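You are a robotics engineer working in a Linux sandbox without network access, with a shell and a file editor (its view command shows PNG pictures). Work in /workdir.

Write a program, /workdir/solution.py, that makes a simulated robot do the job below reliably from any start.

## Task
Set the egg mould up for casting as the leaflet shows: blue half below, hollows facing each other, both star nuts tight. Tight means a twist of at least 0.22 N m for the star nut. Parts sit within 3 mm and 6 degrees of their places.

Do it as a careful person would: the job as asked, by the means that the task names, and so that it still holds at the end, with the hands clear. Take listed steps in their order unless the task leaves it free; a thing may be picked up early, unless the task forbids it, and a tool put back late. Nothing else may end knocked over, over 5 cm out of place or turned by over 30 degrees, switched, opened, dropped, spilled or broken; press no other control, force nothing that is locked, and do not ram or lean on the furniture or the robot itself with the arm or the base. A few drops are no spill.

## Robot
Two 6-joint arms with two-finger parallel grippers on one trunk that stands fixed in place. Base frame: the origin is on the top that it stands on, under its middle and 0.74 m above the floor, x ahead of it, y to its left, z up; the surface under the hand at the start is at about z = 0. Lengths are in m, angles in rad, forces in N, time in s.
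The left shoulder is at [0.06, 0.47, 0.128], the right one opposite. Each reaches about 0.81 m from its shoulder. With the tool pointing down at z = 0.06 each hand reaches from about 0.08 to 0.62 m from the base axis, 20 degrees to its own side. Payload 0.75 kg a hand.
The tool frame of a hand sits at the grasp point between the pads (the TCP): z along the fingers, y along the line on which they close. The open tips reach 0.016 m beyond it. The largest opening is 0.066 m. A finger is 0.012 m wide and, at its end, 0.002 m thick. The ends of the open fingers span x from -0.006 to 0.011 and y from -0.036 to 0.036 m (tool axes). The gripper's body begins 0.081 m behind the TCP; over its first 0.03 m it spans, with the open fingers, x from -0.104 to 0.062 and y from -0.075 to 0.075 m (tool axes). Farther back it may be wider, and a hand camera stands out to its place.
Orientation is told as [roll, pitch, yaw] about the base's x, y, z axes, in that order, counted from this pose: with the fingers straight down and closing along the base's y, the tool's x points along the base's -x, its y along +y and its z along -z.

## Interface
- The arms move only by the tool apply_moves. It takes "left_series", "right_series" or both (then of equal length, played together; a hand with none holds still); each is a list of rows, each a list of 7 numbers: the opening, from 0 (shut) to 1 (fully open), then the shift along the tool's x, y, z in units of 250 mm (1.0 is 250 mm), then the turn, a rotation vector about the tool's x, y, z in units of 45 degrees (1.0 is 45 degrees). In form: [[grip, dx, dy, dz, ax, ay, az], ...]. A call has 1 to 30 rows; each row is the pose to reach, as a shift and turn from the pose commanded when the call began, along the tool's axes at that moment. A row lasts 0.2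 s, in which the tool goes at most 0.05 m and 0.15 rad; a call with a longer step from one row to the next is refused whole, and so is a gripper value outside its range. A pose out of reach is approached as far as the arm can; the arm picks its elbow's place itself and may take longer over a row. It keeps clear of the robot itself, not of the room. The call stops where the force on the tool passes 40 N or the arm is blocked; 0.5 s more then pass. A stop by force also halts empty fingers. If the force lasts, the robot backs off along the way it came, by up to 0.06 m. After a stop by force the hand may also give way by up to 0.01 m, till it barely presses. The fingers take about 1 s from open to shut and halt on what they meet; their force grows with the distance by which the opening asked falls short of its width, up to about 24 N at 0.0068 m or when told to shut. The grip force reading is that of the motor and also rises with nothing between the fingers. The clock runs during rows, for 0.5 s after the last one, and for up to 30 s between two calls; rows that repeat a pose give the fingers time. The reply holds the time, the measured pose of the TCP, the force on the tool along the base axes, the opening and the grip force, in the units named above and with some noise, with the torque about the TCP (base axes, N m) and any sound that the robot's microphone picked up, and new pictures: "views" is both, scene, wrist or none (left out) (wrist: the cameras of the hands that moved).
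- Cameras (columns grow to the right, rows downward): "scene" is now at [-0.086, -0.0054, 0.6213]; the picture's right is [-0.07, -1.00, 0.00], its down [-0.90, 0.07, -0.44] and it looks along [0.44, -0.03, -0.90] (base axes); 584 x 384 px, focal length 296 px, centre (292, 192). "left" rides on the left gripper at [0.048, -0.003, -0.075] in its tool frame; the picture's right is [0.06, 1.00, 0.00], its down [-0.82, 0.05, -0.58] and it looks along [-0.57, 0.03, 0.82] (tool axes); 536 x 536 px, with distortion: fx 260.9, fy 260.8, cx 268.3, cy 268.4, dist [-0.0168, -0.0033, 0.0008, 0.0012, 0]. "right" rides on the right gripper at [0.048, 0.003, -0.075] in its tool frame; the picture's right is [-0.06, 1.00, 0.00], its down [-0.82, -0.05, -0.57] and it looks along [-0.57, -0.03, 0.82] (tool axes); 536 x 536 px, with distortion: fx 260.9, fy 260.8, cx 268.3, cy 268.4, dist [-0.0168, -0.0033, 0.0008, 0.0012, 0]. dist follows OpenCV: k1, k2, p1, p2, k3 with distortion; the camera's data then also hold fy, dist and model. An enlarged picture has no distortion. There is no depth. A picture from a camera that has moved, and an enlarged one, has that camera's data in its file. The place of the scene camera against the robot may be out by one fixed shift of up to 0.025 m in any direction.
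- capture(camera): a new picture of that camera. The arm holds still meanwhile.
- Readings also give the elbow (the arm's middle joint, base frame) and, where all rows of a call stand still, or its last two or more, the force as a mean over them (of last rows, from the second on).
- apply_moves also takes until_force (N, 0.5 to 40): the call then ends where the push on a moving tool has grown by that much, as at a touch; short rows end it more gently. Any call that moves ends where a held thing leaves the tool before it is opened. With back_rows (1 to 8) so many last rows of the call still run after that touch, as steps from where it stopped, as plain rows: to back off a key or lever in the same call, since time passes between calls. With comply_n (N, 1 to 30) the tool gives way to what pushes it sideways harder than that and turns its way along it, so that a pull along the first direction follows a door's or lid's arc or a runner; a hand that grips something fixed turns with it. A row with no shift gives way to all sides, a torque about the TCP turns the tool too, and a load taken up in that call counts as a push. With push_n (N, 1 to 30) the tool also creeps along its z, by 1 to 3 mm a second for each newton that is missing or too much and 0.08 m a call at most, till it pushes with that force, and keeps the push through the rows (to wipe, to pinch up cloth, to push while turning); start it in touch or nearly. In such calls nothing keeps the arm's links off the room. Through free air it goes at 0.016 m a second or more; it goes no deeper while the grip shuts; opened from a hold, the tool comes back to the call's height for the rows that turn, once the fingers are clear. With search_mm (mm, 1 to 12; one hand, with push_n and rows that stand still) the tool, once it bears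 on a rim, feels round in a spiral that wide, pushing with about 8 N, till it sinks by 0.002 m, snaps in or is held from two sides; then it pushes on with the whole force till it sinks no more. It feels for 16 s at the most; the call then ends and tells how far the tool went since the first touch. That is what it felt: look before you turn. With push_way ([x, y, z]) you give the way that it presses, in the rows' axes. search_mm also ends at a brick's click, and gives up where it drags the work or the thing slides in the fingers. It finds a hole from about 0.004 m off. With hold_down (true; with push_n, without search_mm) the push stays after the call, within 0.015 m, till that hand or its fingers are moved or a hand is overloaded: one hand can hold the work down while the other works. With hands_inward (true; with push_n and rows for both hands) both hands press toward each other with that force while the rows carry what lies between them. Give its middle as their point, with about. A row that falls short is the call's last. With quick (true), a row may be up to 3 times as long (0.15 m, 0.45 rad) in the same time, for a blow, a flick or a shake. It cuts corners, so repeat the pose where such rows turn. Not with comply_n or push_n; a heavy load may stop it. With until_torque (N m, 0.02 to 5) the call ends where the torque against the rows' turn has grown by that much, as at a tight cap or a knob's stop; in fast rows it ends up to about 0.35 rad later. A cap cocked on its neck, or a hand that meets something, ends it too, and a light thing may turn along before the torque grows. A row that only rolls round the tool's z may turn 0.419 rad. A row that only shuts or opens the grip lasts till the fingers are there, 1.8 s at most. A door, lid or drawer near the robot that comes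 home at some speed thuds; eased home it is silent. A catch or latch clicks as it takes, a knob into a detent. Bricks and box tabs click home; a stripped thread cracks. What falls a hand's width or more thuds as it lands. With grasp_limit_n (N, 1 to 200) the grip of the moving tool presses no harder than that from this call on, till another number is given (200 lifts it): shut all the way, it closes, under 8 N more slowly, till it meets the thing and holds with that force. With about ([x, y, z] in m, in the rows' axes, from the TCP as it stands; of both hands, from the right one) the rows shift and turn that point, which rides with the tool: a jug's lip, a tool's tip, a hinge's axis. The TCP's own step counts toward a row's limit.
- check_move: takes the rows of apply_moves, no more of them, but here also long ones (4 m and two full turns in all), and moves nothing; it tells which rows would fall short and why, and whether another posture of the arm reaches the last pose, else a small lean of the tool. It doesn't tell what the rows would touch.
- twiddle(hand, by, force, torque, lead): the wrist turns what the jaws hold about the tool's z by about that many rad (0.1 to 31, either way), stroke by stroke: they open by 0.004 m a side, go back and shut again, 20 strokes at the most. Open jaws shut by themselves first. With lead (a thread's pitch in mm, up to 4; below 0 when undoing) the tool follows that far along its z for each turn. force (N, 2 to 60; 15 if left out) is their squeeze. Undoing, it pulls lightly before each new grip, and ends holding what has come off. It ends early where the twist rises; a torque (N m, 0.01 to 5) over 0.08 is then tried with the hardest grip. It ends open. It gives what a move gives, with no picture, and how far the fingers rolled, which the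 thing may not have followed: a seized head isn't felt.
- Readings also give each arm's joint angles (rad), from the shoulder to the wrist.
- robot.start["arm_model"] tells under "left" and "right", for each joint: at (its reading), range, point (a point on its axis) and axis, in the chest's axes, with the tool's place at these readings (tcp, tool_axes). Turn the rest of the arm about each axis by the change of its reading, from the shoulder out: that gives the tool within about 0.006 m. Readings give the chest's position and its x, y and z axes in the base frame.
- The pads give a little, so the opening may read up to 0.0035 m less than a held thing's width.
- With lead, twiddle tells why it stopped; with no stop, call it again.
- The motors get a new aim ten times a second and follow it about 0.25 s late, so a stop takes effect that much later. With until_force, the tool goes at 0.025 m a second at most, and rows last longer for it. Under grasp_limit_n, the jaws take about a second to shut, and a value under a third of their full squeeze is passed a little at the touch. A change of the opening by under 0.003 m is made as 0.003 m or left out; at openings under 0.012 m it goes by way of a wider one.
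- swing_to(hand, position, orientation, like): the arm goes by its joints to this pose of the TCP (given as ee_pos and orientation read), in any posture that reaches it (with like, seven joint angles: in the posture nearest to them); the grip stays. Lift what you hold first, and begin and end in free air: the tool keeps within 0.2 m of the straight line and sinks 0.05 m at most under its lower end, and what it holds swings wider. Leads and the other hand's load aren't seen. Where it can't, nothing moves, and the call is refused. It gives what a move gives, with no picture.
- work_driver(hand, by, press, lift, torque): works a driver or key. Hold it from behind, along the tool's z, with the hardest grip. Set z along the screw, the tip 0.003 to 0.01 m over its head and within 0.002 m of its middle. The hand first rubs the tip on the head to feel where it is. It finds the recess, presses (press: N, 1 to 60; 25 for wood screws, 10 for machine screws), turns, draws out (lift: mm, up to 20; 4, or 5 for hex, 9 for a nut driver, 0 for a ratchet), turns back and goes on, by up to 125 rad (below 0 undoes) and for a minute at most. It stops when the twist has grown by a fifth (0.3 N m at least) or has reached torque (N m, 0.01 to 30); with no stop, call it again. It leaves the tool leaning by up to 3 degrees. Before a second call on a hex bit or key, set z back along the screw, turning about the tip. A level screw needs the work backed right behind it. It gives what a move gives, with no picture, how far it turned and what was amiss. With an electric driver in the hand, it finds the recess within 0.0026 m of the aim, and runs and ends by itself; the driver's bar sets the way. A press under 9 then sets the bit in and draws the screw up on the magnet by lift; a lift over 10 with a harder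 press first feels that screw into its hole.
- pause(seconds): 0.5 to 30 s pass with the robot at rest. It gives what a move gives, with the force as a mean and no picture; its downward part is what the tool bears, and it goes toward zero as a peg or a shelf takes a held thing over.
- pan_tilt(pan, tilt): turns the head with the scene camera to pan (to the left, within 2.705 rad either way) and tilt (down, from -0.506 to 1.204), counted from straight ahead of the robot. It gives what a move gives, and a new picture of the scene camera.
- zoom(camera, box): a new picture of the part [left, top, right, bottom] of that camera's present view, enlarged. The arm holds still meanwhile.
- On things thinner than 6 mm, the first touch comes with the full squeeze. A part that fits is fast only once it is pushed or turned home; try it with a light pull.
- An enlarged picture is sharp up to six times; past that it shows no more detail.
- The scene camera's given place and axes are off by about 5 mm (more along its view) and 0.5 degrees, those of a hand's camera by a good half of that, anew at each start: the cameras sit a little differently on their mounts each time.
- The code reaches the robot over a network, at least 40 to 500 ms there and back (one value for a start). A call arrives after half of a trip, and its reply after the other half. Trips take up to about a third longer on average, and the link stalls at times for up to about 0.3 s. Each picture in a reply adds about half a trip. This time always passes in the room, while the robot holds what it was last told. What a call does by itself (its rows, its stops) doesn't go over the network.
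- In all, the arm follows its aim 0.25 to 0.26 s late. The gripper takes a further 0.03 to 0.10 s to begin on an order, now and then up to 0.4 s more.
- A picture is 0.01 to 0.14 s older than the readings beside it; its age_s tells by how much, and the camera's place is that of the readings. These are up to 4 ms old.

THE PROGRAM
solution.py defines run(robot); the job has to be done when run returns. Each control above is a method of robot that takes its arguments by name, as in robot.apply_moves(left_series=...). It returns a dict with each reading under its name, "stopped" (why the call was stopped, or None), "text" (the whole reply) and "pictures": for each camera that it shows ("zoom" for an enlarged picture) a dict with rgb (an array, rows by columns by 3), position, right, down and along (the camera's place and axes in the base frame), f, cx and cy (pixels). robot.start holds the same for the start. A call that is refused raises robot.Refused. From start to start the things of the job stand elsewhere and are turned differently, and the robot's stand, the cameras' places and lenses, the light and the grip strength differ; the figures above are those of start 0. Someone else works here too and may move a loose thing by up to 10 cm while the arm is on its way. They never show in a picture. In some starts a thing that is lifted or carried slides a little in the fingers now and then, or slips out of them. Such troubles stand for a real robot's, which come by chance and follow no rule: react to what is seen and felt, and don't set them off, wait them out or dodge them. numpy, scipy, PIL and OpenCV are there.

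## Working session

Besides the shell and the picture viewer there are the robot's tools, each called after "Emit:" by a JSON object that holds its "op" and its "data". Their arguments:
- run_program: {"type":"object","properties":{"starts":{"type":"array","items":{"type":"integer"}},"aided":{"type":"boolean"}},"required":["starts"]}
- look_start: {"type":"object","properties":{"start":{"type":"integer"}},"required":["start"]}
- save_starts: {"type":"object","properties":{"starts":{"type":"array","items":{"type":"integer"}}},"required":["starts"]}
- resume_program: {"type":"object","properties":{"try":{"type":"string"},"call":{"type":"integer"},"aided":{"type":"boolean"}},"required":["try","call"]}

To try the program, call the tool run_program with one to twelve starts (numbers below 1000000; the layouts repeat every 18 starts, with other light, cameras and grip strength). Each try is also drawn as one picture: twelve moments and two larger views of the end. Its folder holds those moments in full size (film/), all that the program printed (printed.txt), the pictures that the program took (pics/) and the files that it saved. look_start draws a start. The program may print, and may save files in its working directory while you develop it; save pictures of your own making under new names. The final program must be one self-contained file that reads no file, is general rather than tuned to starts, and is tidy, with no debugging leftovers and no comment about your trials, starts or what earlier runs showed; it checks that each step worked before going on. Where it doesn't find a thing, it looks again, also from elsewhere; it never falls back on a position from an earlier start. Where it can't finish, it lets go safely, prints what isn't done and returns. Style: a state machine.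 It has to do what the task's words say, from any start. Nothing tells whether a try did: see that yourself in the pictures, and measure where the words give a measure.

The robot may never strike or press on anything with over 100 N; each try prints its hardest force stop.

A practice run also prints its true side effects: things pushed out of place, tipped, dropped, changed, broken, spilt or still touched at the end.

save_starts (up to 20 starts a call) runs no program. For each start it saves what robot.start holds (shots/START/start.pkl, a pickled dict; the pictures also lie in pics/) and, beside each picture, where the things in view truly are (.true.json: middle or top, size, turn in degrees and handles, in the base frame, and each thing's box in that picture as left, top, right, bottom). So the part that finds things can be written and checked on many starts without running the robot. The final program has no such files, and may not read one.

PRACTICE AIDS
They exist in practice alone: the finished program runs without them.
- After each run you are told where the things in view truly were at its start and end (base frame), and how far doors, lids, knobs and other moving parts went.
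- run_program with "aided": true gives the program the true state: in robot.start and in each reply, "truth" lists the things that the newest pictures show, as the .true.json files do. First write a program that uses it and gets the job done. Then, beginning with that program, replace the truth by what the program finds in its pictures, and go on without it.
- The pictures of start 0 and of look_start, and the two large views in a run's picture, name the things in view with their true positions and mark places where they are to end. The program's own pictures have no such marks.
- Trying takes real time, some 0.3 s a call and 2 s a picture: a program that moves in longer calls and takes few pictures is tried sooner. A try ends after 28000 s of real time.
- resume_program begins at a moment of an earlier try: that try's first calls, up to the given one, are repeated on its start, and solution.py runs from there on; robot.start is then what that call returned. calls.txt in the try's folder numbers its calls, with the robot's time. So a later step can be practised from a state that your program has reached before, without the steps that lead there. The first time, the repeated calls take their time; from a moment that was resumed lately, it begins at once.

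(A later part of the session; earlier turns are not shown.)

```bash
cd /workdir; ls; ls src dev runs; wc -l src/* dev/*.py; cat src/a_head.py src/b_shapes.py
```

```text
dev
pics
runs
shots
solution.py
src
start0
tmp
dev:
base0.py
e1.py
e2.py
e3.py
mont.py
t1.py
t10.py
t2.py
t3.py
t4.py
t5.py
t6.py
t7.py
t8.py
t9.py
util.py

runs:
002_start0
003_start2
004_start2
005_start2

src:
a_head.py
b_shapes.py
c_fit.py
   75 src/a_head.py
  164 src/b_shapes.py
  197 src/c_fit.py
   32 dev/base0.py
   25 dev/e1.py
   25 dev/e2.py
   49 dev/e3.py
   17 dev/mont.py
   11 dev/t1.py
   30 dev/t10.py
   17 dev/t2.py
   35 dev/t3.py
   65 dev/t4.py
   21 dev/t5.py
   24 dev/t6.py
   24 dev/t7.py
   42 dev/t8.py
   12 dev/t9.py
   60 dev/util.py
  925 total
import cv2
import numpy as np
from scipy.spatial import ConvexHull
from scipy.spatial.transform import Rotation

MM = 0.001
DEG = np.pi / 180
HANDS = ("left", "right")
DOWN = np.diag([-1.0, 1.0, -1.0])       # tool axes with the fingers straight down
UP = np.array([0.0, 0.0, 1.0])


# ---------------------------------------------------------------- poses (4 x 4)

def rot(vec):
    return cv2.Rodrigues(np.asarray(vec, float))[0]


def rotvec(R):
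    return Rotation.from_matrix(R).as_rotvec()


def pose(p=(0, 0, 0), R=None):
    T = np.eye(4)
    T[:3, 3] = p
    if R is not None:
        T[:3, :3] = R
    return T


def flat(x, y, yaw=0.0, z=0.0):
    return pose((x, y, z), rot((0, 0, yaw)))


def inv(T):
    return pose(-T[:3, :3].T @ T[:3, 3], T[:3, :3].T)


def carry(T, pts):
    return np.asarray(pts) @ T[:3, :3].T + T[:3, 3]


def nudge(T, d):
    """T shifted by d[:3] and turned about its own origin by d[3:], in the outer axes."""
    return pose(T[:3, 3] + d[:3], rot(d[3:]) @ T[:3, :3])


def gap(A, B):
    """The nudge that takes B to A."""
    return np.r_[A[:3, 3] - B[:3, 3], rotvec(A[:3, :3] @ B[:3, :3].T)]


def shifted(T, d):
    return pose(T[:3, 3] + d, T[:3, :3])


def heading(T):
    return np.arctan2(T[1, 0], T[0, 0])


def wrap(a, period=2 * np.pi):
    return (a + period / 2) % period - period / 2


def norm(v):
    return np.linalg.norm(v, axis=-1)


def unit(v):
    return v / np.maximum(norm(v), 1e-12)[..., None]


def spread(*sigmas):
    return np.diag(np.square(sigmas))


# ---------------------------------------------------------------- solids

class Slab:
    """A plate with rounded corners, round holes and perhaps a window through it."""

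    def __init__(self, length, width, height, corner, holes=(), window=None, marks=()):
        self.half = np.array([length, width]) * MM / 2
        self.height, self.corner = height * MM, corner * MM
        self.holes = np.array(holes, float).reshape(-1, 3) * MM
        self.window = None if window is None else np.array(window) * MM / 2
        self.low, self.high = np.r_[-self.half, 0], np.r_[self.half, self.height]
        rims = [self.outline(self.half, self.corner)]
        if self.window is not None:
            p, n = self.outline(self.window, 0.5 * MM)
            rims.append((p, -n))
        rings = [(p, n, z) for p, n in rims for z in (0, self.height)]
        for x, y, diameter in self.holes:
            n = circle(16)
            rings.append((np.array([x, y]) + n * diameter / 2, -n, self.height))
        self.points = np.vstack([np.c_[p, np.full(len(p), z)] for p, n, z in rings])
        self.tangents = np.vstack([np.c_[-n[:, 1], n[:, 0], np.zeros(len(n))] for p, n, z in rings])

    @staticmethod
    def outline(half, corner, step=5 * MM):
        points, normals = [], []
        for k in range(4):
            turn = rot((0, 0, k * np.pi / 2))[:2, :2]
            a, b = (half if k % 2 == 0 else half[::-1]) - corner
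            count = max(3, int(2 * b / step))
            along = ((np.arange(count) + 0.5) / count * 2 - 1) * b
            arc = circle(4 * max(1, int(corner / (2 * MM))), 0.5)[:int(corner / (2 * MM))]
            points.append(np.vstack([np.c_[np.full(count, a + corner), along], [a, b] + corner * arc]) @ turn.T)
            normals.append(np.vstack([np.tile([1.0, 0], (count, 1)), arc]) @ turn.T)
        return np.vstack(points), np.vstack(normals)

    def distance(self, p):
        q = np.abs(p[..., :2]) - self.half + self.corner
        d = norm(np.maximum(q, 0)) + np.minimum(q.max(-1), 0) - self.corner
        if self.window is not None:
            d = np.maximum(d, (self.window - np.abs(p[..., :2])).min(-1))
        for x, y, diameter in self.holes:
            d = np.maximum(d, diameter / 2 - np.hypot(p[..., 0] - x, p[..., 1] - y))
        return join(d, np.abs(p[..., 2] - self.height / 2) - self.height / 2)

    def edges(self, eye):
        points, tangents = [self.points], [self.tangents]
        for sx in (-1, 1):
            for sy in (-1, 1):
                centre = (self.half - self.corner) * (sx, sy)
                for n in grazing(eye[:2] - centre, self.corner):
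                    if n[0] * sx > 0 and n[1] * sy > 0:
                        z = np.linspace(0.2, 0.8, 4) * self.height
                        points.append(np.c_[np.tile(centre + n * self.corner, (4, 1)), z])
                        tangents.append(np.tile(UP, (4, 1)))
        return np.vstack(points), np.vstack(tangents)


class Lathe:
    """A turned solid: (radius, height) pairs from the bottom up, with a bore of the same form."""

    def __init__(self, profile, bore=(), at=(0, 0), rings=None, lobes=0.0):
        self.profile = np.array(profile, float) * MM
        self.bore = np.array(bore, float).reshape(-1, 2) * MM
        self.at = np.array([*at, 0.0]) * MM
        self.lobes = lobes * MM
        reach = self.profile[:, 0].max() + self.lobes
        self.low = self.at + (-reach, -reach, self.profile[0, 1])
        self.high = self.at + (reach, reach, self.profile[-1, 1])
        points, tangents = [], []
        chosen = self.profile if rings is None else self.profile[list(rings)]
        for r, z, wave in [(r, z, self.lobes) for r, z in chosen] + [(r, z, 0) for r, z in self.bore[-1:]]:
            n = circle(int(np.clip(r / MM * 3.5, 16, 48)))
            angle = np.arctan2(n[:, 1], n[:, 0])[:, None]
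            radius = r + wave * np.cos(6 * angle)
            points.append(np.c_[n * radius, np.full(len(n), z)])
            t = n[:, ::-1] * (-1, 1) * radius - 6 * wave * np.sin(6 * angle) * n
            tangents.append(np.c_[unit(t), np.zeros(len(n))])
        self.points = np.vstack(points or [np.zeros((0, 3))]) + self.at
        self.tangents = np.vstack(tangents or [np.zeros((0, 3))])

    def distance(self, p):
        p = p - self.at
        r, z = np.hypot(p[..., 0], p[..., 1]), p[..., 2]
        d = r - np.interp(z, self.profile[:, 1], self.profile[:, 0])
        if self.lobes:
            d -= self.lobes * np.cos(6 * np.arctan2(p[..., 1], p[..., 0]))
        if len(self.bore):
            d = np.maximum(d, np.interp(z, self.bore[:, 1], self.bore[:, 0]) - r)
        return join(d, np.maximum(self.low[2] - z, z - self.high[2]))

    def edges(self, eye):
        points, tangents = [self.points], [self.tangents]
        eye = eye - self.at
        for (r0, z0), (r1, z1) in zip(self.profile[:-1], self.profile[1:]):
            if z1 - z0 > 2.5 * MM and not self.lobes:
                count = int(np.clip((z1 - z0) / (1.2 * MM), 4, 16))
                s = (np.arange(count)[:, None] + 0.5) / count
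                for n in grazing(eye[:2], r0 + (r1 - r0) * (eye[2] - z0) / (z1 - z0)):
                    a, b = np.r_[n * r0, z0], np.r_[n * r1, z1]
                    points.append(a + (b - a) * s + self.at)
                    tangents.append(np.tile(unit(b - a), (count, 1)))
        return np.vstack(points), np.vstack(tangents)


class Hull:
    """A convex solid round some corner points; it only hides things."""

    def __init__(self, corners):
        self.corners = np.array(corners, float)
        self.planes = np.unique(ConvexHull(self.corners).equations.round(7), axis=0)
        self.low, self.high = self.corners.min(0), self.corners.max(0)

    def distance(self, p):
        return (p @ self.planes[:, :3].T + self.planes[:, 3]).max(-1)


def circle(count, phase=0.0):
    a = (np.arange(count) + phase) * 2 * np.pi / count
    return np.c_[np.cos(a), np.sin(a)]


def grazing(eye, radius):
    """Normals of a circle round the origin where sight lines from the eye graze it."""
    if norm(eye) <= abs(radius):
        return []
    a, b = np.arctan2(eye[1], eye[0]), np.arccos(radius / norm(eye))
    return [np.array([np.cos(c), np.sin(c)]) for c in (a - b, a + b)]


def join(across, along):
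    return np.hypot(np.maximum(across, 0), np.maximum(along, 0)) + np.minimum(np.maximum(across, along), 0)


def hidden(solid, points, eye, margin):
    """Which points the solid, grown by the margin, hides from the eye (all in the solid's axes)."""
    ray = eye - points
    ray = np.where(np.abs(ray) < 1e-9, 1e-9, ray)
    grow = max(margin, 0)
    a, b = (solid.low - grow - points) / ray, (solid.high + grow - points) / ray
    enter, leave = np.minimum(a, b).max(1).clip(0, 1), np.maximum(a, b).min(1).clip(0, 1)
    hit = np.flatnonzero(leave > enter)
    result = np.zeros(len(points), bool)
    if len(hit):
        s = enter[hit, None] + (leave - enter)[hit, None] * np.linspace(0.01, 0.99, 28)
        result[hit] = solid.distance(points[hit, None] + ray[hit, None] * s[..., None]).min(1) < margin
    return result


class Wire:
    """Straight edges that are always in sight."""

    def __init__(self, segments, count=24):
        a, b = np.array(segments).transpose(1, 0, 2)
        s = np.linspace(0.1, 0.9, count)[:, None, None]
        self.points, self.tangents = (a + (b - a) * s).reshape(-1, 3), np.tile(unit(b - a), (count, 1))
        self.low = self.high = np.zeros(3)

    def distance(self, p):
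        return np.ones(p.shape[:-1])

    def edges(self, eye):
        return self.points, self.tangents
```

```bash
cd /workdir; cat src/c_fit.py; cat dev/util.py; cat dev/base0.py
```

```text
# ---------------------------------------------------------------- pictures and edge fitting

class View:
    """A picture with its lens. Points are given in the camera's axes: right, down, along."""

    def __init__(self, picture):
        self.rgb = np.asarray(picture["rgb"])[..., :3]
        self.f = np.array([picture["f"], picture.get("fy") or picture["f"]], float)
        self.centre = np.array([picture["cx"], picture["cy"]]) - 0.5
        self.dist = np.array(picture.get("dist", np.zeros(5)), float)
        axes = np.array([picture["right"], picture["down"], picture["along"]], float).T
        self.given = pose(picture["position"], Rotation.from_matrix(axes).as_matrix())
        self.size = np.array(self.rgb.shape[1::-1])
        self.smooth = cv2.GaussianBlur(self.rgb.astype(np.float32), (0, 0), 0.9)
        self.fields = {}

    def project(self, points):
        points = np.asarray(points)
        xy = np.clip(points[..., :2] / np.maximum(points[..., 2:], 1e-4), -2, 2)
        x, y = xy[..., 0], xy[..., 1]
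        k1, k2, p1, p2, k3 = self.dist
        r2 = np.minimum(x * x + y * y, 3)
        radial = 1 + r2 * (k1 + r2 * (k2 + r2 * k3))
        bent = np.stack([x * radial + 2 * p1 * x * y + p2 * (r2 + 2 * x * x),
                         y * radial + 2 * p2 * x * y + p1 * (r2 + 2 * y * y)], -1)
        return bent * self.f + self.centre

    def rays(self, pixels):
        plain = (np.asarray(pixels, float).reshape(-1, 1, 2) - self.centre) / self.f
        xy = cv2.undistortPoints(plain, np.eye(3), self.dist).reshape(-1, 2)
        return np.c_[xy, np.ones(len(xy))]

    def within(self, pixels, border):
        return ((pixels > border) & (pixels < self.size - 1 - border)).all(-1)

    def field(self, blur):
        """Thin edges as (cos, sin) of twice their direction, blurred so that a clear line peaks at 1."""
        if None not in self.fields:
            soft = cv2.GaussianBlur(self.smooth, (0, 0), 0.9)
            gx, gy = (cv2.Sobel(soft, cv2.CV_32F, *order) / 8 for order in ((1, 0), (0, 1)))
            c, s = (gx * gx - gy * gy).mean(2), 2 * (gx * gy).mean(2)
            power = np.hypot(c, s) + 1e-6
            angle = np.arctan2(s, c) / 2
            x, y = np.meshgrid(*(np.arange(n, dtype=np.float32) for n in self.size))
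            dx, dy = np.cos(angle), np.sin(angle)
            ridge = ((power >= cv2.remap(power, x + dx, y + dy, cv2.INTER_LINEAR))
                     & (power >= cv2.remap(power, x - dx, y - dy, cv2.INTER_LINEAR)))
            self.faint = max(1.0, 3.5 * np.sqrt(np.median(power)))
            weight = ridge / (power + self.faint ** 2)
            self.fields[None] = np.dstack([c * weight, s * weight]).astype(np.float32)
        if blur not in self.fields:
            step = max(1, blur // 2)
            small = cv2.resize(self.fields[None], None, fx=1 / step, fy=1 / step, interpolation=cv2.INTER_AREA)
            self.fields[blur] = cv2.GaussianBlur(small, (0, 0), blur / step) * blur * 2.5, step
        return self.fields[blur]

    def edges_near(self, pixels, normals, reach):
        """Offset (px) and clearness (0 to 1) of the likeliest edge along each normal."""
        self.field(1)
        steps = np.arange(-np.ceil(reach) - 2, np.ceil(reach) + 2.1, 0.5)
        line = pixels[:, None] + normals[:, None] * steps[:, None]
        side = (normals[:, ::-1] * (-1, 1))[:, None]
        colour = sum(sample(self.smooth, line + side * k) for k in (-1.5, 0, 1.5)) / 3
        slope = np.sqrt(np.square(colour[:, 2:] - colour[:, :-2]).mean(2))
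        before, here, after = slope[:, :-2], slope[:, 1:-1], slope[:, 2:]
        steps = steps[2:-2]
        clear = here ** 2 / (here ** 2 + (1.5 * self.faint) ** 2) * ((here >= before) & (here > after))
        best = (clear * here ** 0.3 * np.exp(-(steps / reach) ** 2)).argmax(1)
        a, b, c = (m[np.arange(len(best)), best] for m in (before, here, after))
        fine = np.clip(0.5 * (a - c) / np.minimum(a - 2 * b + c, -1e-6), -0.5, 0.5) * 0.5
        return steps[best] + fine, clear[np.arange(len(best)), best]


def sample(image, pixels):
    pixels = pixels.astype(np.float32)
    return cv2.remap(image, pixels[..., 0], pixels[..., 1], cv2.INTER_LINEAR, borderMode=cv2.BORDER_REPLICATE)


def visible_edges(body, blockers):
    """Edge points and tangents of a body, a list of (solid, pose), seen from the origin past the blockers."""
    points, tangents = [], []
    for solid, T in body:
        p, t = solid.edges(inv(T)[:3, 3])
        points.append(carry(T, p))
        tangents.append(t @ T[:3, :3].T)
    points, tangents = np.vstack(points), np.vstack(tangents)
    for solid, T, margin in [(s, T, -0.15 * MM) for s, T in body] + list(blockers):
        back = inv(T)
        keep = ~hidden(solid, carry(back, points), back[:3, 3], margin)
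        points, tangents = points[keep], tangents[keep]
    return points, tangents


class Trace:
    """The edge points of a body that one view shows, and how a nudge of the body moves them in it."""

    def __init__(self, view, points, tangents, origin, border=4):
        pixels = view.project(points)
        keep = view.within(pixels, border) & (points[:, 2] > 0.01)
        points, tangents, self.pixels = points[keep], tangents[keep], pixels[keep]
        along = unit(view.project(points + tangents * 1e-4) - self.pixels)
        self.view, self.points, self.normals = view, points, along[:, ::-1] * (-1, 1)
        self.scale = view.f[0] / points[:, 2]
        moves = [np.broadcast_to(e, points.shape) for e in np.eye(3)] + [np.cross(e, points - origin) for e in np.eye(3)]
        self.flow = np.stack([(view.project(points + m * 1e-5) - self.pixels) / 1e-5 for m in moves], -1)
        self.across = np.einsum("nk,nkd->nd", self.normals, self.flow)

    def scores(self, nudges, blur):
        """For each nudge, the summed agreement of the moved points with the picture's edges."""
        field, step = self.view.field(int(2 ** np.clip(np.round(np.log2(blur * np.median(self.scale))), 0, 5)))
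        pixels = self.pixels + (nudges @ self.flow.reshape(-1, 6).T).reshape(len(nudges), -1, 2)
        nx, ny = self.normals.T
        agreement = (sample(field, (pixels + 0.5) / step - 0.5) * np.c_[nx * nx - ny * ny, 2 * nx * ny]).sum(-1)
        return np.clip(agreement, -0.2, 0.8).sum(1)


class Fit:
    """The pose of a body in the camera's axes, fitted to the edges in pictures taken from one place.

    body: (solid, pose in the body) pairs; blockers: (solid, pose in the camera's axes, margin).
    Results: pose, information (without the prior's), support (the share of edge points found),
    count (of edge points in sight) and surprise (the distance from the guess, in deviations).
    """

    def __init__(self, views, body, guess, prior, blockers=(), search=True):
        self.views, self.body, self.guess, self.blockers = views, body, guess, blockers
        self.prior = prior + spread(*[1e-5] * 3, *[1e-4] * 3)
        self.stiffness = np.linalg.inv(self.prior)
        self.pose, self.information, self.support, self.count, self.surprise = guess, np.zeros((6, 6)), 0.0, 0, 0.0
        seen = self.outline(guess)
        starts = self.search(seen) if search and self.traces(seen, guess) else [guess]
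        results = [r for r in (self.refine(T) for T in starts) if r]
        if results:
            _, self.pose, self.information, self.support, self.count = max(results, key=lambda r: r[0])
            d = gap(self.pose, guess)
            self.surprise = np.sqrt(d @ self.stiffness @ d)

    def outline(self, T):
        points, tangents = visible_edges([(s, T @ place) for s, place in self.body], self.blockers)
        return carry(inv(T), points), tangents @ T[:3, :3]

    def traces(self, seen, T, thin=1):
        points, tangents = carry(T, seen[0][::thin]), seen[1][::thin] @ T[:3, :3].T
        return [t for t in (Trace(v, points, tangents, T[:3, 3]) for v in self.views) if len(t.pixels) >= 6]

    def search(self, seen):
        """Annealed random search over the prior; returns a few distinct starting poses."""
        traces = self.traces(seen, self.guess, 1 + len(seen[0]) // 160) or self.traces(seen, self.guess)
        total = sum(len(t.pixels) for t in traces)
        moves = np.vstack([t.across / t.scale[:, None] for t in traces])
        metric = moves.T @ moves / total
        blur = max(0.4 * np.sqrt(np.trace(metric @ self.prior)), 0.3 * MM)
        finest = max(0.3 * MM, 1.2 / max(np.median(t.scale) for t in traces))
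        rng = np.random.default_rng(0)
        cloud = 1.3 * rng.standard_normal((1500, 6)) @ np.linalg.cholesky(self.prior).T
        while True:
            score = sum(t.scores(cloud, blur) for t in traces) / total
            score -= 0.002 * np.einsum("ni,ij,nj->n", cloud, self.stiffness, cloud)
            ranked, leaders = cloud[np.argsort(-score)[:300]], []
            while len(ranked) and len(leaders) < (3 if blur <= finest else 10):
                leaders.append(ranked[0])
                d = ranked - ranked[0]
                ranked = ranked[np.einsum("ni,ij,nj->n", d, metric, d) > (1.5 * blur) ** 2]
            if blur <= finest:
                return [nudge(self.guess, d) for d in leaders]
            local = np.linalg.cholesky(np.linalg.inv(self.stiffness + metric / (0.6 * blur) ** 2))
            cloud = np.vstack([leaders] + [d + rng.standard_normal((500 // (k + 2), 6)) @ local.T
                                           for k, d in enumerate(leaders)])
            blur = max(blur * 0.6, finest)

    def refine(self, T):
        for k, reach in enumerate((1.5, 1.0, 0.7, 0.5, 0.4, 0.4)):
            if k % 3 == 0:
                seen = self.outline(T)
            rows, offsets, clear, noise = [], [], [], []
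            for t in self.traces(seen, T):
                offset, c = t.view.edges_near(t.pixels, t.normals, max(reach * MM * np.median(t.scale), 1 + reach * 1.5))
                rows.append(t.across)
                offsets.append(offset)
                clear.append(c)
                noise.append(np.hypot(0.3, 0.08 * MM * t.scale))
            if not rows:
                return None
            noise, clear = np.concatenate(noise), np.concatenate(clear)
            A, b = np.vstack(rows) / noise[:, None], np.concatenate(offsets) / noise
            share = min(1.0, 25 / len(b))           # neighbouring points share their errors
            d, drift = np.zeros(6), gap(T, self.guess)
            for width in (5, 3, 2, 1.5):
                weight = clear / (1 + ((b - A @ d) / (width * max(1, reach / 0.5))) ** 2) ** 2
                information = (A.T * weight) @ A * share
                d = np.linalg.solve(information + self.stiffness, (A.T * weight) @ b * share - self.stiffness @ drift)
            T = nudge(T, d)
        found = np.sum(np.minimum(1, 1.5 * clear) * np.exp(-((b - A @ d) / 3) ** 2))
        drift = gap(T, self.guess)
        return found / (len(b) + 15) - 0.002 * drift @ self.stiffness @ drift, T, information, found / len(b), len(b)

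import glob, json, pickle, sys, time
from PIL import Image
def load_src(upto='z'):
    code=''
    for f in sorted(glob.glob('/workdir/src/*.py')):
        if f.split('/')[-1][0] <= upto: code+=open(f).read()
    return code
def rundir(n): return sorted(glob.glob(f'/workdir/runs/{int(n):03d}_*'))[0]
def loadpic(path):
    d=json.load(open(path[:-4]+'.json')); d['rgb']=np.array(Image.open(path).convert('RGB')); return d
def pic(n,k,cam=''): return loadpic(sorted(glob.glob(f'{rundir(n)}/pics/{k:03d}_{cam}*.png'))[0])
def overlay(view, body, T, blockers=(), sc=2, img=None, col=(0,255,0)):
    if img is None: img=cv2.resize(view.rgb,None,fx=sc,fy=sc,interpolation=cv2.INTER_CUBIC)
    p,t=visible_edges([(s,T@pl) for s,pl in body],blockers)
    for u in view.project(p):
        u=(u+0.5)*sc-0.5
        if abs(u).max()<5000: cv2.circle(img,(int(u[0]*16),int(u[1]*16)),16,col,-1,cv2.LINE_AA,4)
    return img
def tile(ims,cols,path='/workdir/tmp/a.png'):
    h=max(i.shape[0] for i in ims); w=max(i.shape[1] for i in ims)
    W=np.zeros((h*((len(ims)+cols-1)//cols),w*cols,3),np.uint8)
    for k,i in enumerate(ims): W[(k//cols)*h:(k//cols)*h+i.shape[0],(k%cols)*w:(k%cols)*w+i.shape[1]]=i
    Image.fromarray(W).save(path)
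import numpy as np, cv2
np.set_printoptions(precision=4,suppress=True,linewidth=200)
def dimfit(make, dims, free, data, its=6, reach=(2.5,2,1.5,1,.7,.5), show=True):
    """data: list of [views, T, prior, blockers]"""
    from scipy.spatial import cKDTree
    dims=dict(dims)
    G=[d[1] for d in data]
    Ts=[Fit(d[0],make(**dims),d[1],d[2],d[3]).pose for d in data]
    for it in range(its):
        b0=make(**dims); bs=[make(**{**dims,k:dims[k]+0.01}) for k in free]
        n=len(free); H=np.eye(n)*0.1; g=np.zeros(n); keep=[]
        for (views,_,prior,bl),T,G0 in zip(data,Ts,G):
            p,t=visible_edges([(s,T@pl) for s,pl in b0],bl)
            trees=[]
            for b in bs:
                q=np.vstack([carry(T@pl,s.edges(inv(T@pl)[:3,3])[0]) for s,pl in b]); trees.append((q,cKDTree(q)))
            A=[];r=[];w=[]
            for v in views:
                tr=Trace(v,p,t,T[:3,3])
                if len(tr.pixels)<5: continue
                rc=reach[min(it,len(reach)-1)]
                off,c=v.edges_near(tr.pixels,tr.normals,max(rc*MM*np.median(tr.scale),1.5+rc))
                D=np.stack([((v.project(q[k.query(tr.points)[1]])-tr.pixels)*tr.normals).sum(1)/0.01 for q,k in trees],1)
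                D=np.where(np.abs(D)>3*tr.scale[:,None]*MM,0,D)
                nz=np.hypot(0.3,0.08*MM*tr.scale)
                A.append(np.c_[D,tr.across]/nz[:,None]); r.append(off/nz); w.append(c/(1+(off/nz/(6*rc))**2))
            A=np.vstack(A);r=np.concatenate(r);w=np.concatenate(w)*0.3
            Hh=(A.T*w)@A; gg=(A.T*w)@r; S=np.linalg.inv(prior); Hh[n:,n:]+=S; gg[n:]-=S@gap(T,G0)
            K=np.linalg.inv(Hh[n:,n:]); H+=Hh[:n,:n]-Hh[:n,n:]@K@Hh[n:,:n]; g+=gg[:n]-Hh[:n,n:]@K@gg[n:]; keep.append((K,gg[n:],Hh[n:,:n]))
        d=np.linalg.solve(H,g)
        for k,x in zip(free,d): dims[k]+=x
        Ts=[nudge(T,K@(a-B@d)) for T,(K,a,B) in zip(Ts,keep)]
    print({k:(round(float(dims[k]),2),round(float(s),2)) for k,s in zip(free,np.sqrt(np.diag(np.linalg.inv(H))))})
    return dims,Ts
def ori(r): 
    from scipy.spatial.transform import Rotation
    return Rotation.from_euler('xyz',r).as_matrix()@np.diag([-1.,1,-1])
import numpy as np, pickle, cv2
from scipy.spatial.transform import Rotation as Rot
R0 = np.diag([-1.0, 1.0, -1.0])
def ori(rpy): return Rot.from_euler('xyz', rpy).as_matrix() @ R0
def rpy(R): return Rot.from_matrix(R @ R0).as_euler('xyz')
class Bot:
    def __init__(s, robot):
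        s.robot = robot; s.r = robot.start; s.grip = {'left':1.0,'right':1.0}; s.log=[]
        s.cmd = {h: s.pose(h) for h in ('left','right')}
    def pose(s, h): return np.array(s.r[h+'_ee_pos']), ori(s.r[h+'_orientation'])
    def call(s, name, **kw):
        r = getattr(s.robot, name)(**kw)
        if 'left_ee_pos' in r: s.r = r
        s.log.append((name, kw, {k:v for k,v in r.items() if k!='pictures'}, {c:{k:v for k,v in p.items() if k!='rgb'} for c,p in r.get('pictures',{}).items()}))
        return r
    def goto(s, h, p, R, grip=None, step=0.04, hold=0, **kw):
        if grip is not None: s.grip[h] = grip
        p0, Rc = s.cmd[h]
        d = Rc.T @ (np.asarray(p) - p0); w = Rot.from_matrix(Rc.T @ R).as_rotvec()
        n = max(1, int(np.ceil(max(np.linalg.norm(d)/step, np.linalg.norm(w)/0.14))))
        rows = [[s.grip[h], *(d*min(i,n)/n/0.25), *(w*min(i,n)/n/(np.pi/4))] for i in range(1, n+1+hold)]
        r = s.call('apply_moves', **{h+'_series': [[float(x) for x in r] for r in rows]}, **kw)
        s.cmd[h] = (np.array(p, float), R)
        if r['stopped']: print('STOPPED', r['stopped']); s.cmd[h] = s.pose(h)
        return r
    def show(s, h, tag=''):
        p, R = s.pose(h); pc, Rc = s.cmd[h]
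        print(tag, h, 't', s.r['clock'], 'p', p, 'err mm', np.round((p-pc)*1e3,1), 'deg', np.round(np.degrees(Rot.from_matrix(R@Rc.T).as_rotvec()),2), 'F', s.r[h+'_contact_force'], 'M', s.r[h+'_moment'], 'open', s.r[h+'_opening'], s.r[h+'_grip_force'], 'q', s.r[h+'_joint angles'])
    def save(s): pickle.dump(s.log, open('log.pkl','wb'))
def proj(pic, P):
    d = np.asarray(P) - pic['position']
    return np.array([pic['cx'] + pic['f']*(d@pic['right'])/(d@pic['along']), pic['cy'] + pic['f']*(d@pic['down'])/(d@pic['along'])])
```

```bash
cd /workdir; cat dev/t5.py; echo ------; cat dev/t8.py; echo -----; cat dev/e3.py; echo ----; cat dev/t9.py dev/t10.py; cat dev/mont.py
```

```text
exec(open('/workdir/dev/util.py').read()); exec(load_src('c'))
I=np.eye(4)
M={}
for h,s in (('left',1),('right',-1)):
    M[h]=pose((0.0476,-0.0028*s,-0.075),Rotation.from_matrix([[0.0598*s,-0.817,-0.5735],[0.9982,0.049*s,0.0343*s],[0,-0.5745,0.8185]]).as_matrix())
BLADE=np.array([(8.9,0,16.4),(-1.1,-.2,15.5),(8.9,1,16.4),(-1.1,1,15.5),(19,27,-38),(-21,27,-38),(19,5.5,-38),(-23.4,6.1,-45),(-23,7.5,-61),(-23,27,-61),(19,6,-61),(19,27,-61)])*MM
KN=np.array([(x,y,z) for x,z in ((19,-40),(27,-46),(29,-52),(27,-59),(15,-80),(-20,-80),(-20,-60)) for y in (5,27)])*MM
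def fingers(h,o,m=3.5*MM):
    return [(Hull(P*(1,s,1)+(0,s*o/2,0)),inv(M[h]),m) for P in (BLADE,KN) for s in (1,-1)]
def prior(a=0.012,b=0.05): return spread(a,a,a,b,b,b)
def item(run,ks,h,W,o=.066,a=0.012,b=.05):
    vs=[View(pic(run,k)) for k in ks]
    return [vs,inv(vs[0].given)@W,prior(a,b),fingers(h,o) if h else []]
def base(h=12,hx=72,hd=11,sx=116,sd=7.5,top=90,c=8,L=300,W=110,cd=6,ch=1.5):
    return [(Slab(L,W,h,c,[(hx,0,hd),(-hx,0,hd)]),I)]+[(Lathe([(sd/2,h),(sd/2,top-ch),(cd/2,top)],at=(x,0),rings=[2]),I) for x in (sx,-sx)]
if __name__=='__main__':
    B=flat(0.323,-0.012,-np.pi/2)
    data=[item(5,[k],'right',B) for k in (1,2,3,5,6,7,9,11,13,14,17,19,20,32)]+[item(5,[k],'left',B) for k in (58,59,61,62,63,65,66,67,69,70,71,74,76,77)]+[item(3,[4],None,B,a=.015,b=.01)]
    d=dict(h=14,hx=72,hd=11,sx=116,sd=7.5,top=90,c=8,W=110,cd=6)
    for _ in range(2): d,Ts=dimfit(base,d,list(d),data)
    tile([overlay(data[i][0][0],base(**d),Ts[i],data[i][3],sc=1.6)[:500] for i in (0,4,8,13,23,28)],2)
------
exec(open('/workdir/dev/t5.py').read().split("if __name__")[0])
st=pickle.load(open('/workdir/shots/2/start.pkl','rb'))
log=pickle.load(open(rundir(5)+'/log.pkl','rb'))
JO=[0,1,3,4,5,6]
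def fk(h,q):
    m=st['arm_model'][h]; T=pose((0,0,0.128)); J=[]
    for j,a in zip(JO,q):
        ax=unit(np.array(m['axis'][j])); p=np.array(m['point'][j]); J.append((T[:3,:3]@ax,carry(T,p)))
        R=rot(ax*(a-m['at'][j])); T=T@pose(p-R@p,R)
    T=T@pose(m['tcp'],Rotation.from_matrix(np.array(m['tool_axes']).T).as_matrix())
    return T,np.array([np.r_[np.cross(a,T[:3,3]-p),a] for a,p in J]).T
def ik(h,T,q):
    q=np.array(q)
    for _ in range(8):
        A,J=fk(h,q); q=q+np.linalg.solve(J,gap(T,A))
    return q
P=np.array([[8.88,0.19,16.33],[-1.1,-.17,15.46],[-23.45,6.17,-45],[16.37,20.02,-24]])*MM
def fbody(o): return [(Wire([[(P[i][0],s*(P[i][1]+o/2),P[i][2]) for i in seg] for seg in [(0,1),(1,2),(0,3)] for s in (1,-1)]),I)]
d=dict(h=17.2,hx=74,hd=11,sx=118,sd=7.6,top=96,c=8.4,W=109.8,cd=5.8)
B=flat(0.323,-0.012,-np.pi/2)
files=sorted(f for f in glob.glob(rundir(5)+'/pics/*.png') if '/000_' not in f)
ents=[(l,c) for l in log for c in l[3]]
assert len(files)==len(ents)
out=[]
for f,(l,c) in zip(files,ents):
    k=int(f.split('/')[-1][:3])
    if c=='zoom' or not (k<=38 or 58<=k<=87): continue
    v=View(loadpic(f)); r=l[2]; h=c
    T=pose(r[h+'_ee_pos'],ori(r[h+'_orientation'])); q=np.array(r[h+'_joint angles'])[JO]
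    C=inv(M[h]); J=np.eye(6); J[:3,3:]=np.cross(np.eye(3),C[:3,3]).T
    ff=Fit([v],fbody(r[h+'_opening']),C,J@spread(.003,.003,.003,.005,.005,.005)@J.T)
    fb=Fit([v],base(**d),inv(v.given)@B,prior(),fingers(h,r[h+'_opening']))
    out.append(dict(k=k,h=h,T=T,q=q,given=v.given,mount=inv(ff.pose),ms=ff.support,base=fb.pose,info=fb.information,sup=fb.support,F=r[h+'_contact_force']))
pickle.dump(out,open('/workdir/tmp/cal.pkl','wb'))
for h in HANDS:
    o=[x for x in out if x['h']==h]
    g=np.array([gap(x['mount'],M[h]) for x in o if x['ms']>.6]); Mh=nudge(M[h],np.median(g,0)); print(h,np.median(g,0)*1e3,g.std(0)*1e3)
    print('given mount',np.array([gap(inv(x['T'])@x['given'],M[h]) for x in o]).mean(0)*1e3,np.array([gap(inv(x['T'])@x['given'],M[h]) for x in o]).std(0)*1e3)
    print('fk err',np.array([gap(fk(h,x['q'])[0],x['T']) for x in o]).mean(0)*1e3,np.array([gap(fk(h,x['q'])[0],x['T']) for x in o]).std(0)*1e3)
    for x in o:
        Tt=B@inv(x['base'])@inv(Mh); q0=ik(h,x['T'],x['q'])
        print(x['k'],f"{x['sup']:.2f}",np.round(q0,2),np.round(np.degrees(ik(h,Tt,x['q'])-q0),2),np.round(gap(Tt,x['T'])[:3]*1e3,1))
-----
def run(robot):
    b = Bot(robot)
    rng=np.random.default_rng(1)
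    def go(h,p,R,**kw):
        p0,Rc=b.cmd[h]
        w=Rot.from_matrix(R@Rc.T).as_rotvec()
        n=int(np.ceil(np.linalg.norm(w)/2.0))
        for i in range(1,n):
            b.goto(h,p0+(p-p0)*i/n,Rot.from_rotvec(w*i/n).as_matrix()@Rc)
        return b.goto(h,p,R,**kw)
    def look(h, target, dist, yaw=0, pitch=0.0, roll=0, box=None, al=(-0.25,0,0.968), views='wrist'):
        R = ori([roll,pitch,yaw])
        cam = np.array([0.048,0,-0.075]); al = np.array(al)
        p = np.array(target) - R@(cam + al*dist)
        r = go(h, p, R, views=views)
        if box:
            c=b.call('capture',camera=h)['pictures'][h] if views=='none' else r['pictures'][h]
            u=proj(c,target)
            b.call('zoom', camera=h, box=[int(u[0]-box),int(u[1]-box),int(u[0]+box),int(u[1]+box)])
    B=[0.323,-0.012,0.02]
    for h,sg in (('right',1),('left',-1)):
        for yaw,pitch,dist in ((0,0,.24),(0,-.3,.26),(0,.3,.26),(.8,0,.22),(.8,-.5,.24),(1.57,0,.22),(1.57,-.3,.3),(1.57,-.6,.27),(2.3,0,.23),(3.0,0,.23),(1.5,-.2,.25),(-.8,0,.23),(-1.4,0.3,.27),(0,0,.22)):
            look(h,B,dist,yaw*sg,pitch)
        p,R=b.cmd[h]
        for d in ((.01,0,0),(0,0,0),(-.01,0,0),(0,0,0),(0,.01,0),(0,0,0),(0,0,.015),(0,0,0)):
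            b.goto(h,p+np.array(d),R,views='wrist')
        if h=='right':
            go(h,np.array([0.335,-0.012,0.14]),ori([0,0,0]))
            for g in (1,0.7,0.4,0.2,0.0):
                b.goto(h,*b.cmd[h],grip=g,hold=2,views='wrist')
            b.grip[h]=1
            look(h,[0.446,-0.007,0.01],0.21,0,0)
            look(h,[0.281,-0.234,0.03],0.17,0,-.4,box=60)
            look(h,[0.213,-0.205,0.007],0.15,0,0,box=55)
            look(h,[0.213,-0.205,0.007],0.15,1,-.3,box=55)
            look(h,[0.161,-0.228,0.007],0.15,1,-.3,box=45)
            look(h,[0.308,-0.302,0.02],0.2,0,0)
            look(h,[0.437,-0.387,0.025],0.17,0,-.2,box=70)
            look(h,[0.437,-0.387,0.025],0.17,0,-.7,box=70)
            go(h,np.array([0.3,-0.42,0.25]),ori([0,0,0]))
    look(h,[0.385,0.255,0.02],0.17,0,0)
    look(h,[0.385,0.255,0.02],0.17,-1,-.2)
    look(h,[0.503,0.36,0.02],0.17,0,0)
    look(h,[0.503,0.36,0.02],0.18,-1,-.2)
    look(h,[0.293,0.217,0.01],0.15,0,0,box=60)
    look(h,[0.293,0.217,0.01],0.15,0,-.4,box=60)
    look(h,[0.159,0.207,0.02],0.17,-.3,0)
    look(h,[0.159,0.207,0.02],0.18,-1.2,-.2)
    b.save()
----
exec(open('/workdir/dev/t8.py').read().split("files=")[0])
out=pickle.load(open('/workdir/tmp/cal.pkl','rb'))
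np.set_printoptions(precision=2)
for h in HANDS:
    o=[x for x in out if x['h']==h]
    g=np.array([gap(x['mount'],M[h]) for x in o if x['ms']>.6]); Mh=nudge(M[h],np.median(g,0))
    S=np.r_[1e3,1e3,1e3,[1/DEG]*3]
    for x in o:
        Tt=B@inv(x['base'])@inv(Mh); e=gap(Tt,x['T']); R=x['T'][:3,:3]
        e2=gap(Tt,x['given']@inv(M[h])); e3=gap(fk(h,x['q'])[0],x['T']); e4=gap(x['given']@inv(M[h]),x['T'])
        if x['k'] in (34,35,36,38,3,61): continue
        print(x['k'],e*S,'tool',(R.T@e[:3])*1e3,(R.T@e[3:])/DEG,'vs given',e2[:3]*1e3,'fk-ee',e3[:3]*1e3,'giv-ee',e4[:3]*1e3)
exec(open('/workdir/dev/t8.py').read().split("files=")[0])
np.set_printoptions(precision=1)
def rd(r,h): return pose(r[h+'_ee_pos'],ori(r[h+'_orientation']))
for run in (5,4):
    log=pickle.load(open(rundir(run)+'/log.pkl','rb'))
    aim={h:rd(st,h) for h in HANDS}; prev={h:np.array(st[h+'_joint angles'])[JO] for h in HANDS}
    rec={h:[] for h in HANDS}
    for name,kw,r,_ in log:
        if name!='apply_moves': continue
        for h in HANDS:
            if h+'_series' in kw:
                row=np.array(kw[h+'_series'][-1]); 
                pre=np.array(kw[h+'_series'][-2]) if len(kw[h+'_series'])>1 else np.zeros(7)
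                a0=aim[h]@pose(pre[1:4]*.25,rot(pre[4:]*np.pi/4))
                aim[h]=aim[h]@pose(row[1:4]*.25,rot(row[4:]*np.pi/4))
                q0=np.array(r[h+'_joint angles'])[JO]; q=ik(h,rd(r,h),q0); qc=ik(h,aim[h],q0)
                rec[h].append((q,qc-q,qc-ik(h,a0,q0),q-prev[h])); prev[h]=q
    for h in HANDS:
        if len(rec[h])<5: continue
        q,lag,dc,dq=map(np.array,zip(*rec[h]))
        if run==4: q,lag,dc,dq=q[:97],lag[:97],dc[:97],dq[:97]
        print(run,h)
        for j in range(6):
            th=0.01 if run==5 else 0.0012
            up=(dq[:,j]>th)&(dc[:,j]>th/3); dn=(dq[:,j]<-th)&(dc[:,j]<-th/3)
            f=lambda m: f"{m.sum():2d} {lag[m,j].mean()*1e3:6.1f}+-{lag[m,j].std()*1e3:4.1f}" if m.sum() else ''
            print('  j',j,'up',f(up),'  down',f(dn))
        if run==5 and h=='right':
            for a,b,c in sorted(zip(map(tuple,q),lag,dc),key=lambda x:x[0][1]):
                if abs(c[1])>.004: print(np.round(np.array(a)[1:3]*100),b[1:3]*1e3,c[1:3]*1e3)
import sys, glob
from PIL import Image, ImageDraw
# usage: mont.py run cols scale ids...
run, cols, sc = sys.argv[1], int(sys.argv[2]), float(sys.argv[3])
d = glob.glob(f'/workdir/runs/{int(run):03d}_*')[0]
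fs=[]
for a in sys.argv[4:]:
    if a.isdigit(): fs += sorted(glob.glob(f'{d}/pics/{int(a):03d}_*.png'))
    else: fs += sorted(glob.glob(f'{d}/{a}'))
ims=[Image.open(f).convert('RGB') for f in fs]
ims=[i.resize((int(i.width*sc),int(i.height*sc)),Image.LANCZOS) for i in ims]
w=max(i.width for i in ims); h=max(i.height for i in ims)
W=Image.new('RGB',(w*cols,h*((len(ims)+cols-1)//cols)))
for k,(i,f) in enumerate(zip(ims,fs)):
    ImageDraw.Draw(i).text((3,3),f.split('/')[-1],fill=(255,255,0))
    W.paste(i,((k%cols)*w,(k//cols)*h))
W.save('/workdir/tmp/a.png'); print(W.size)
```

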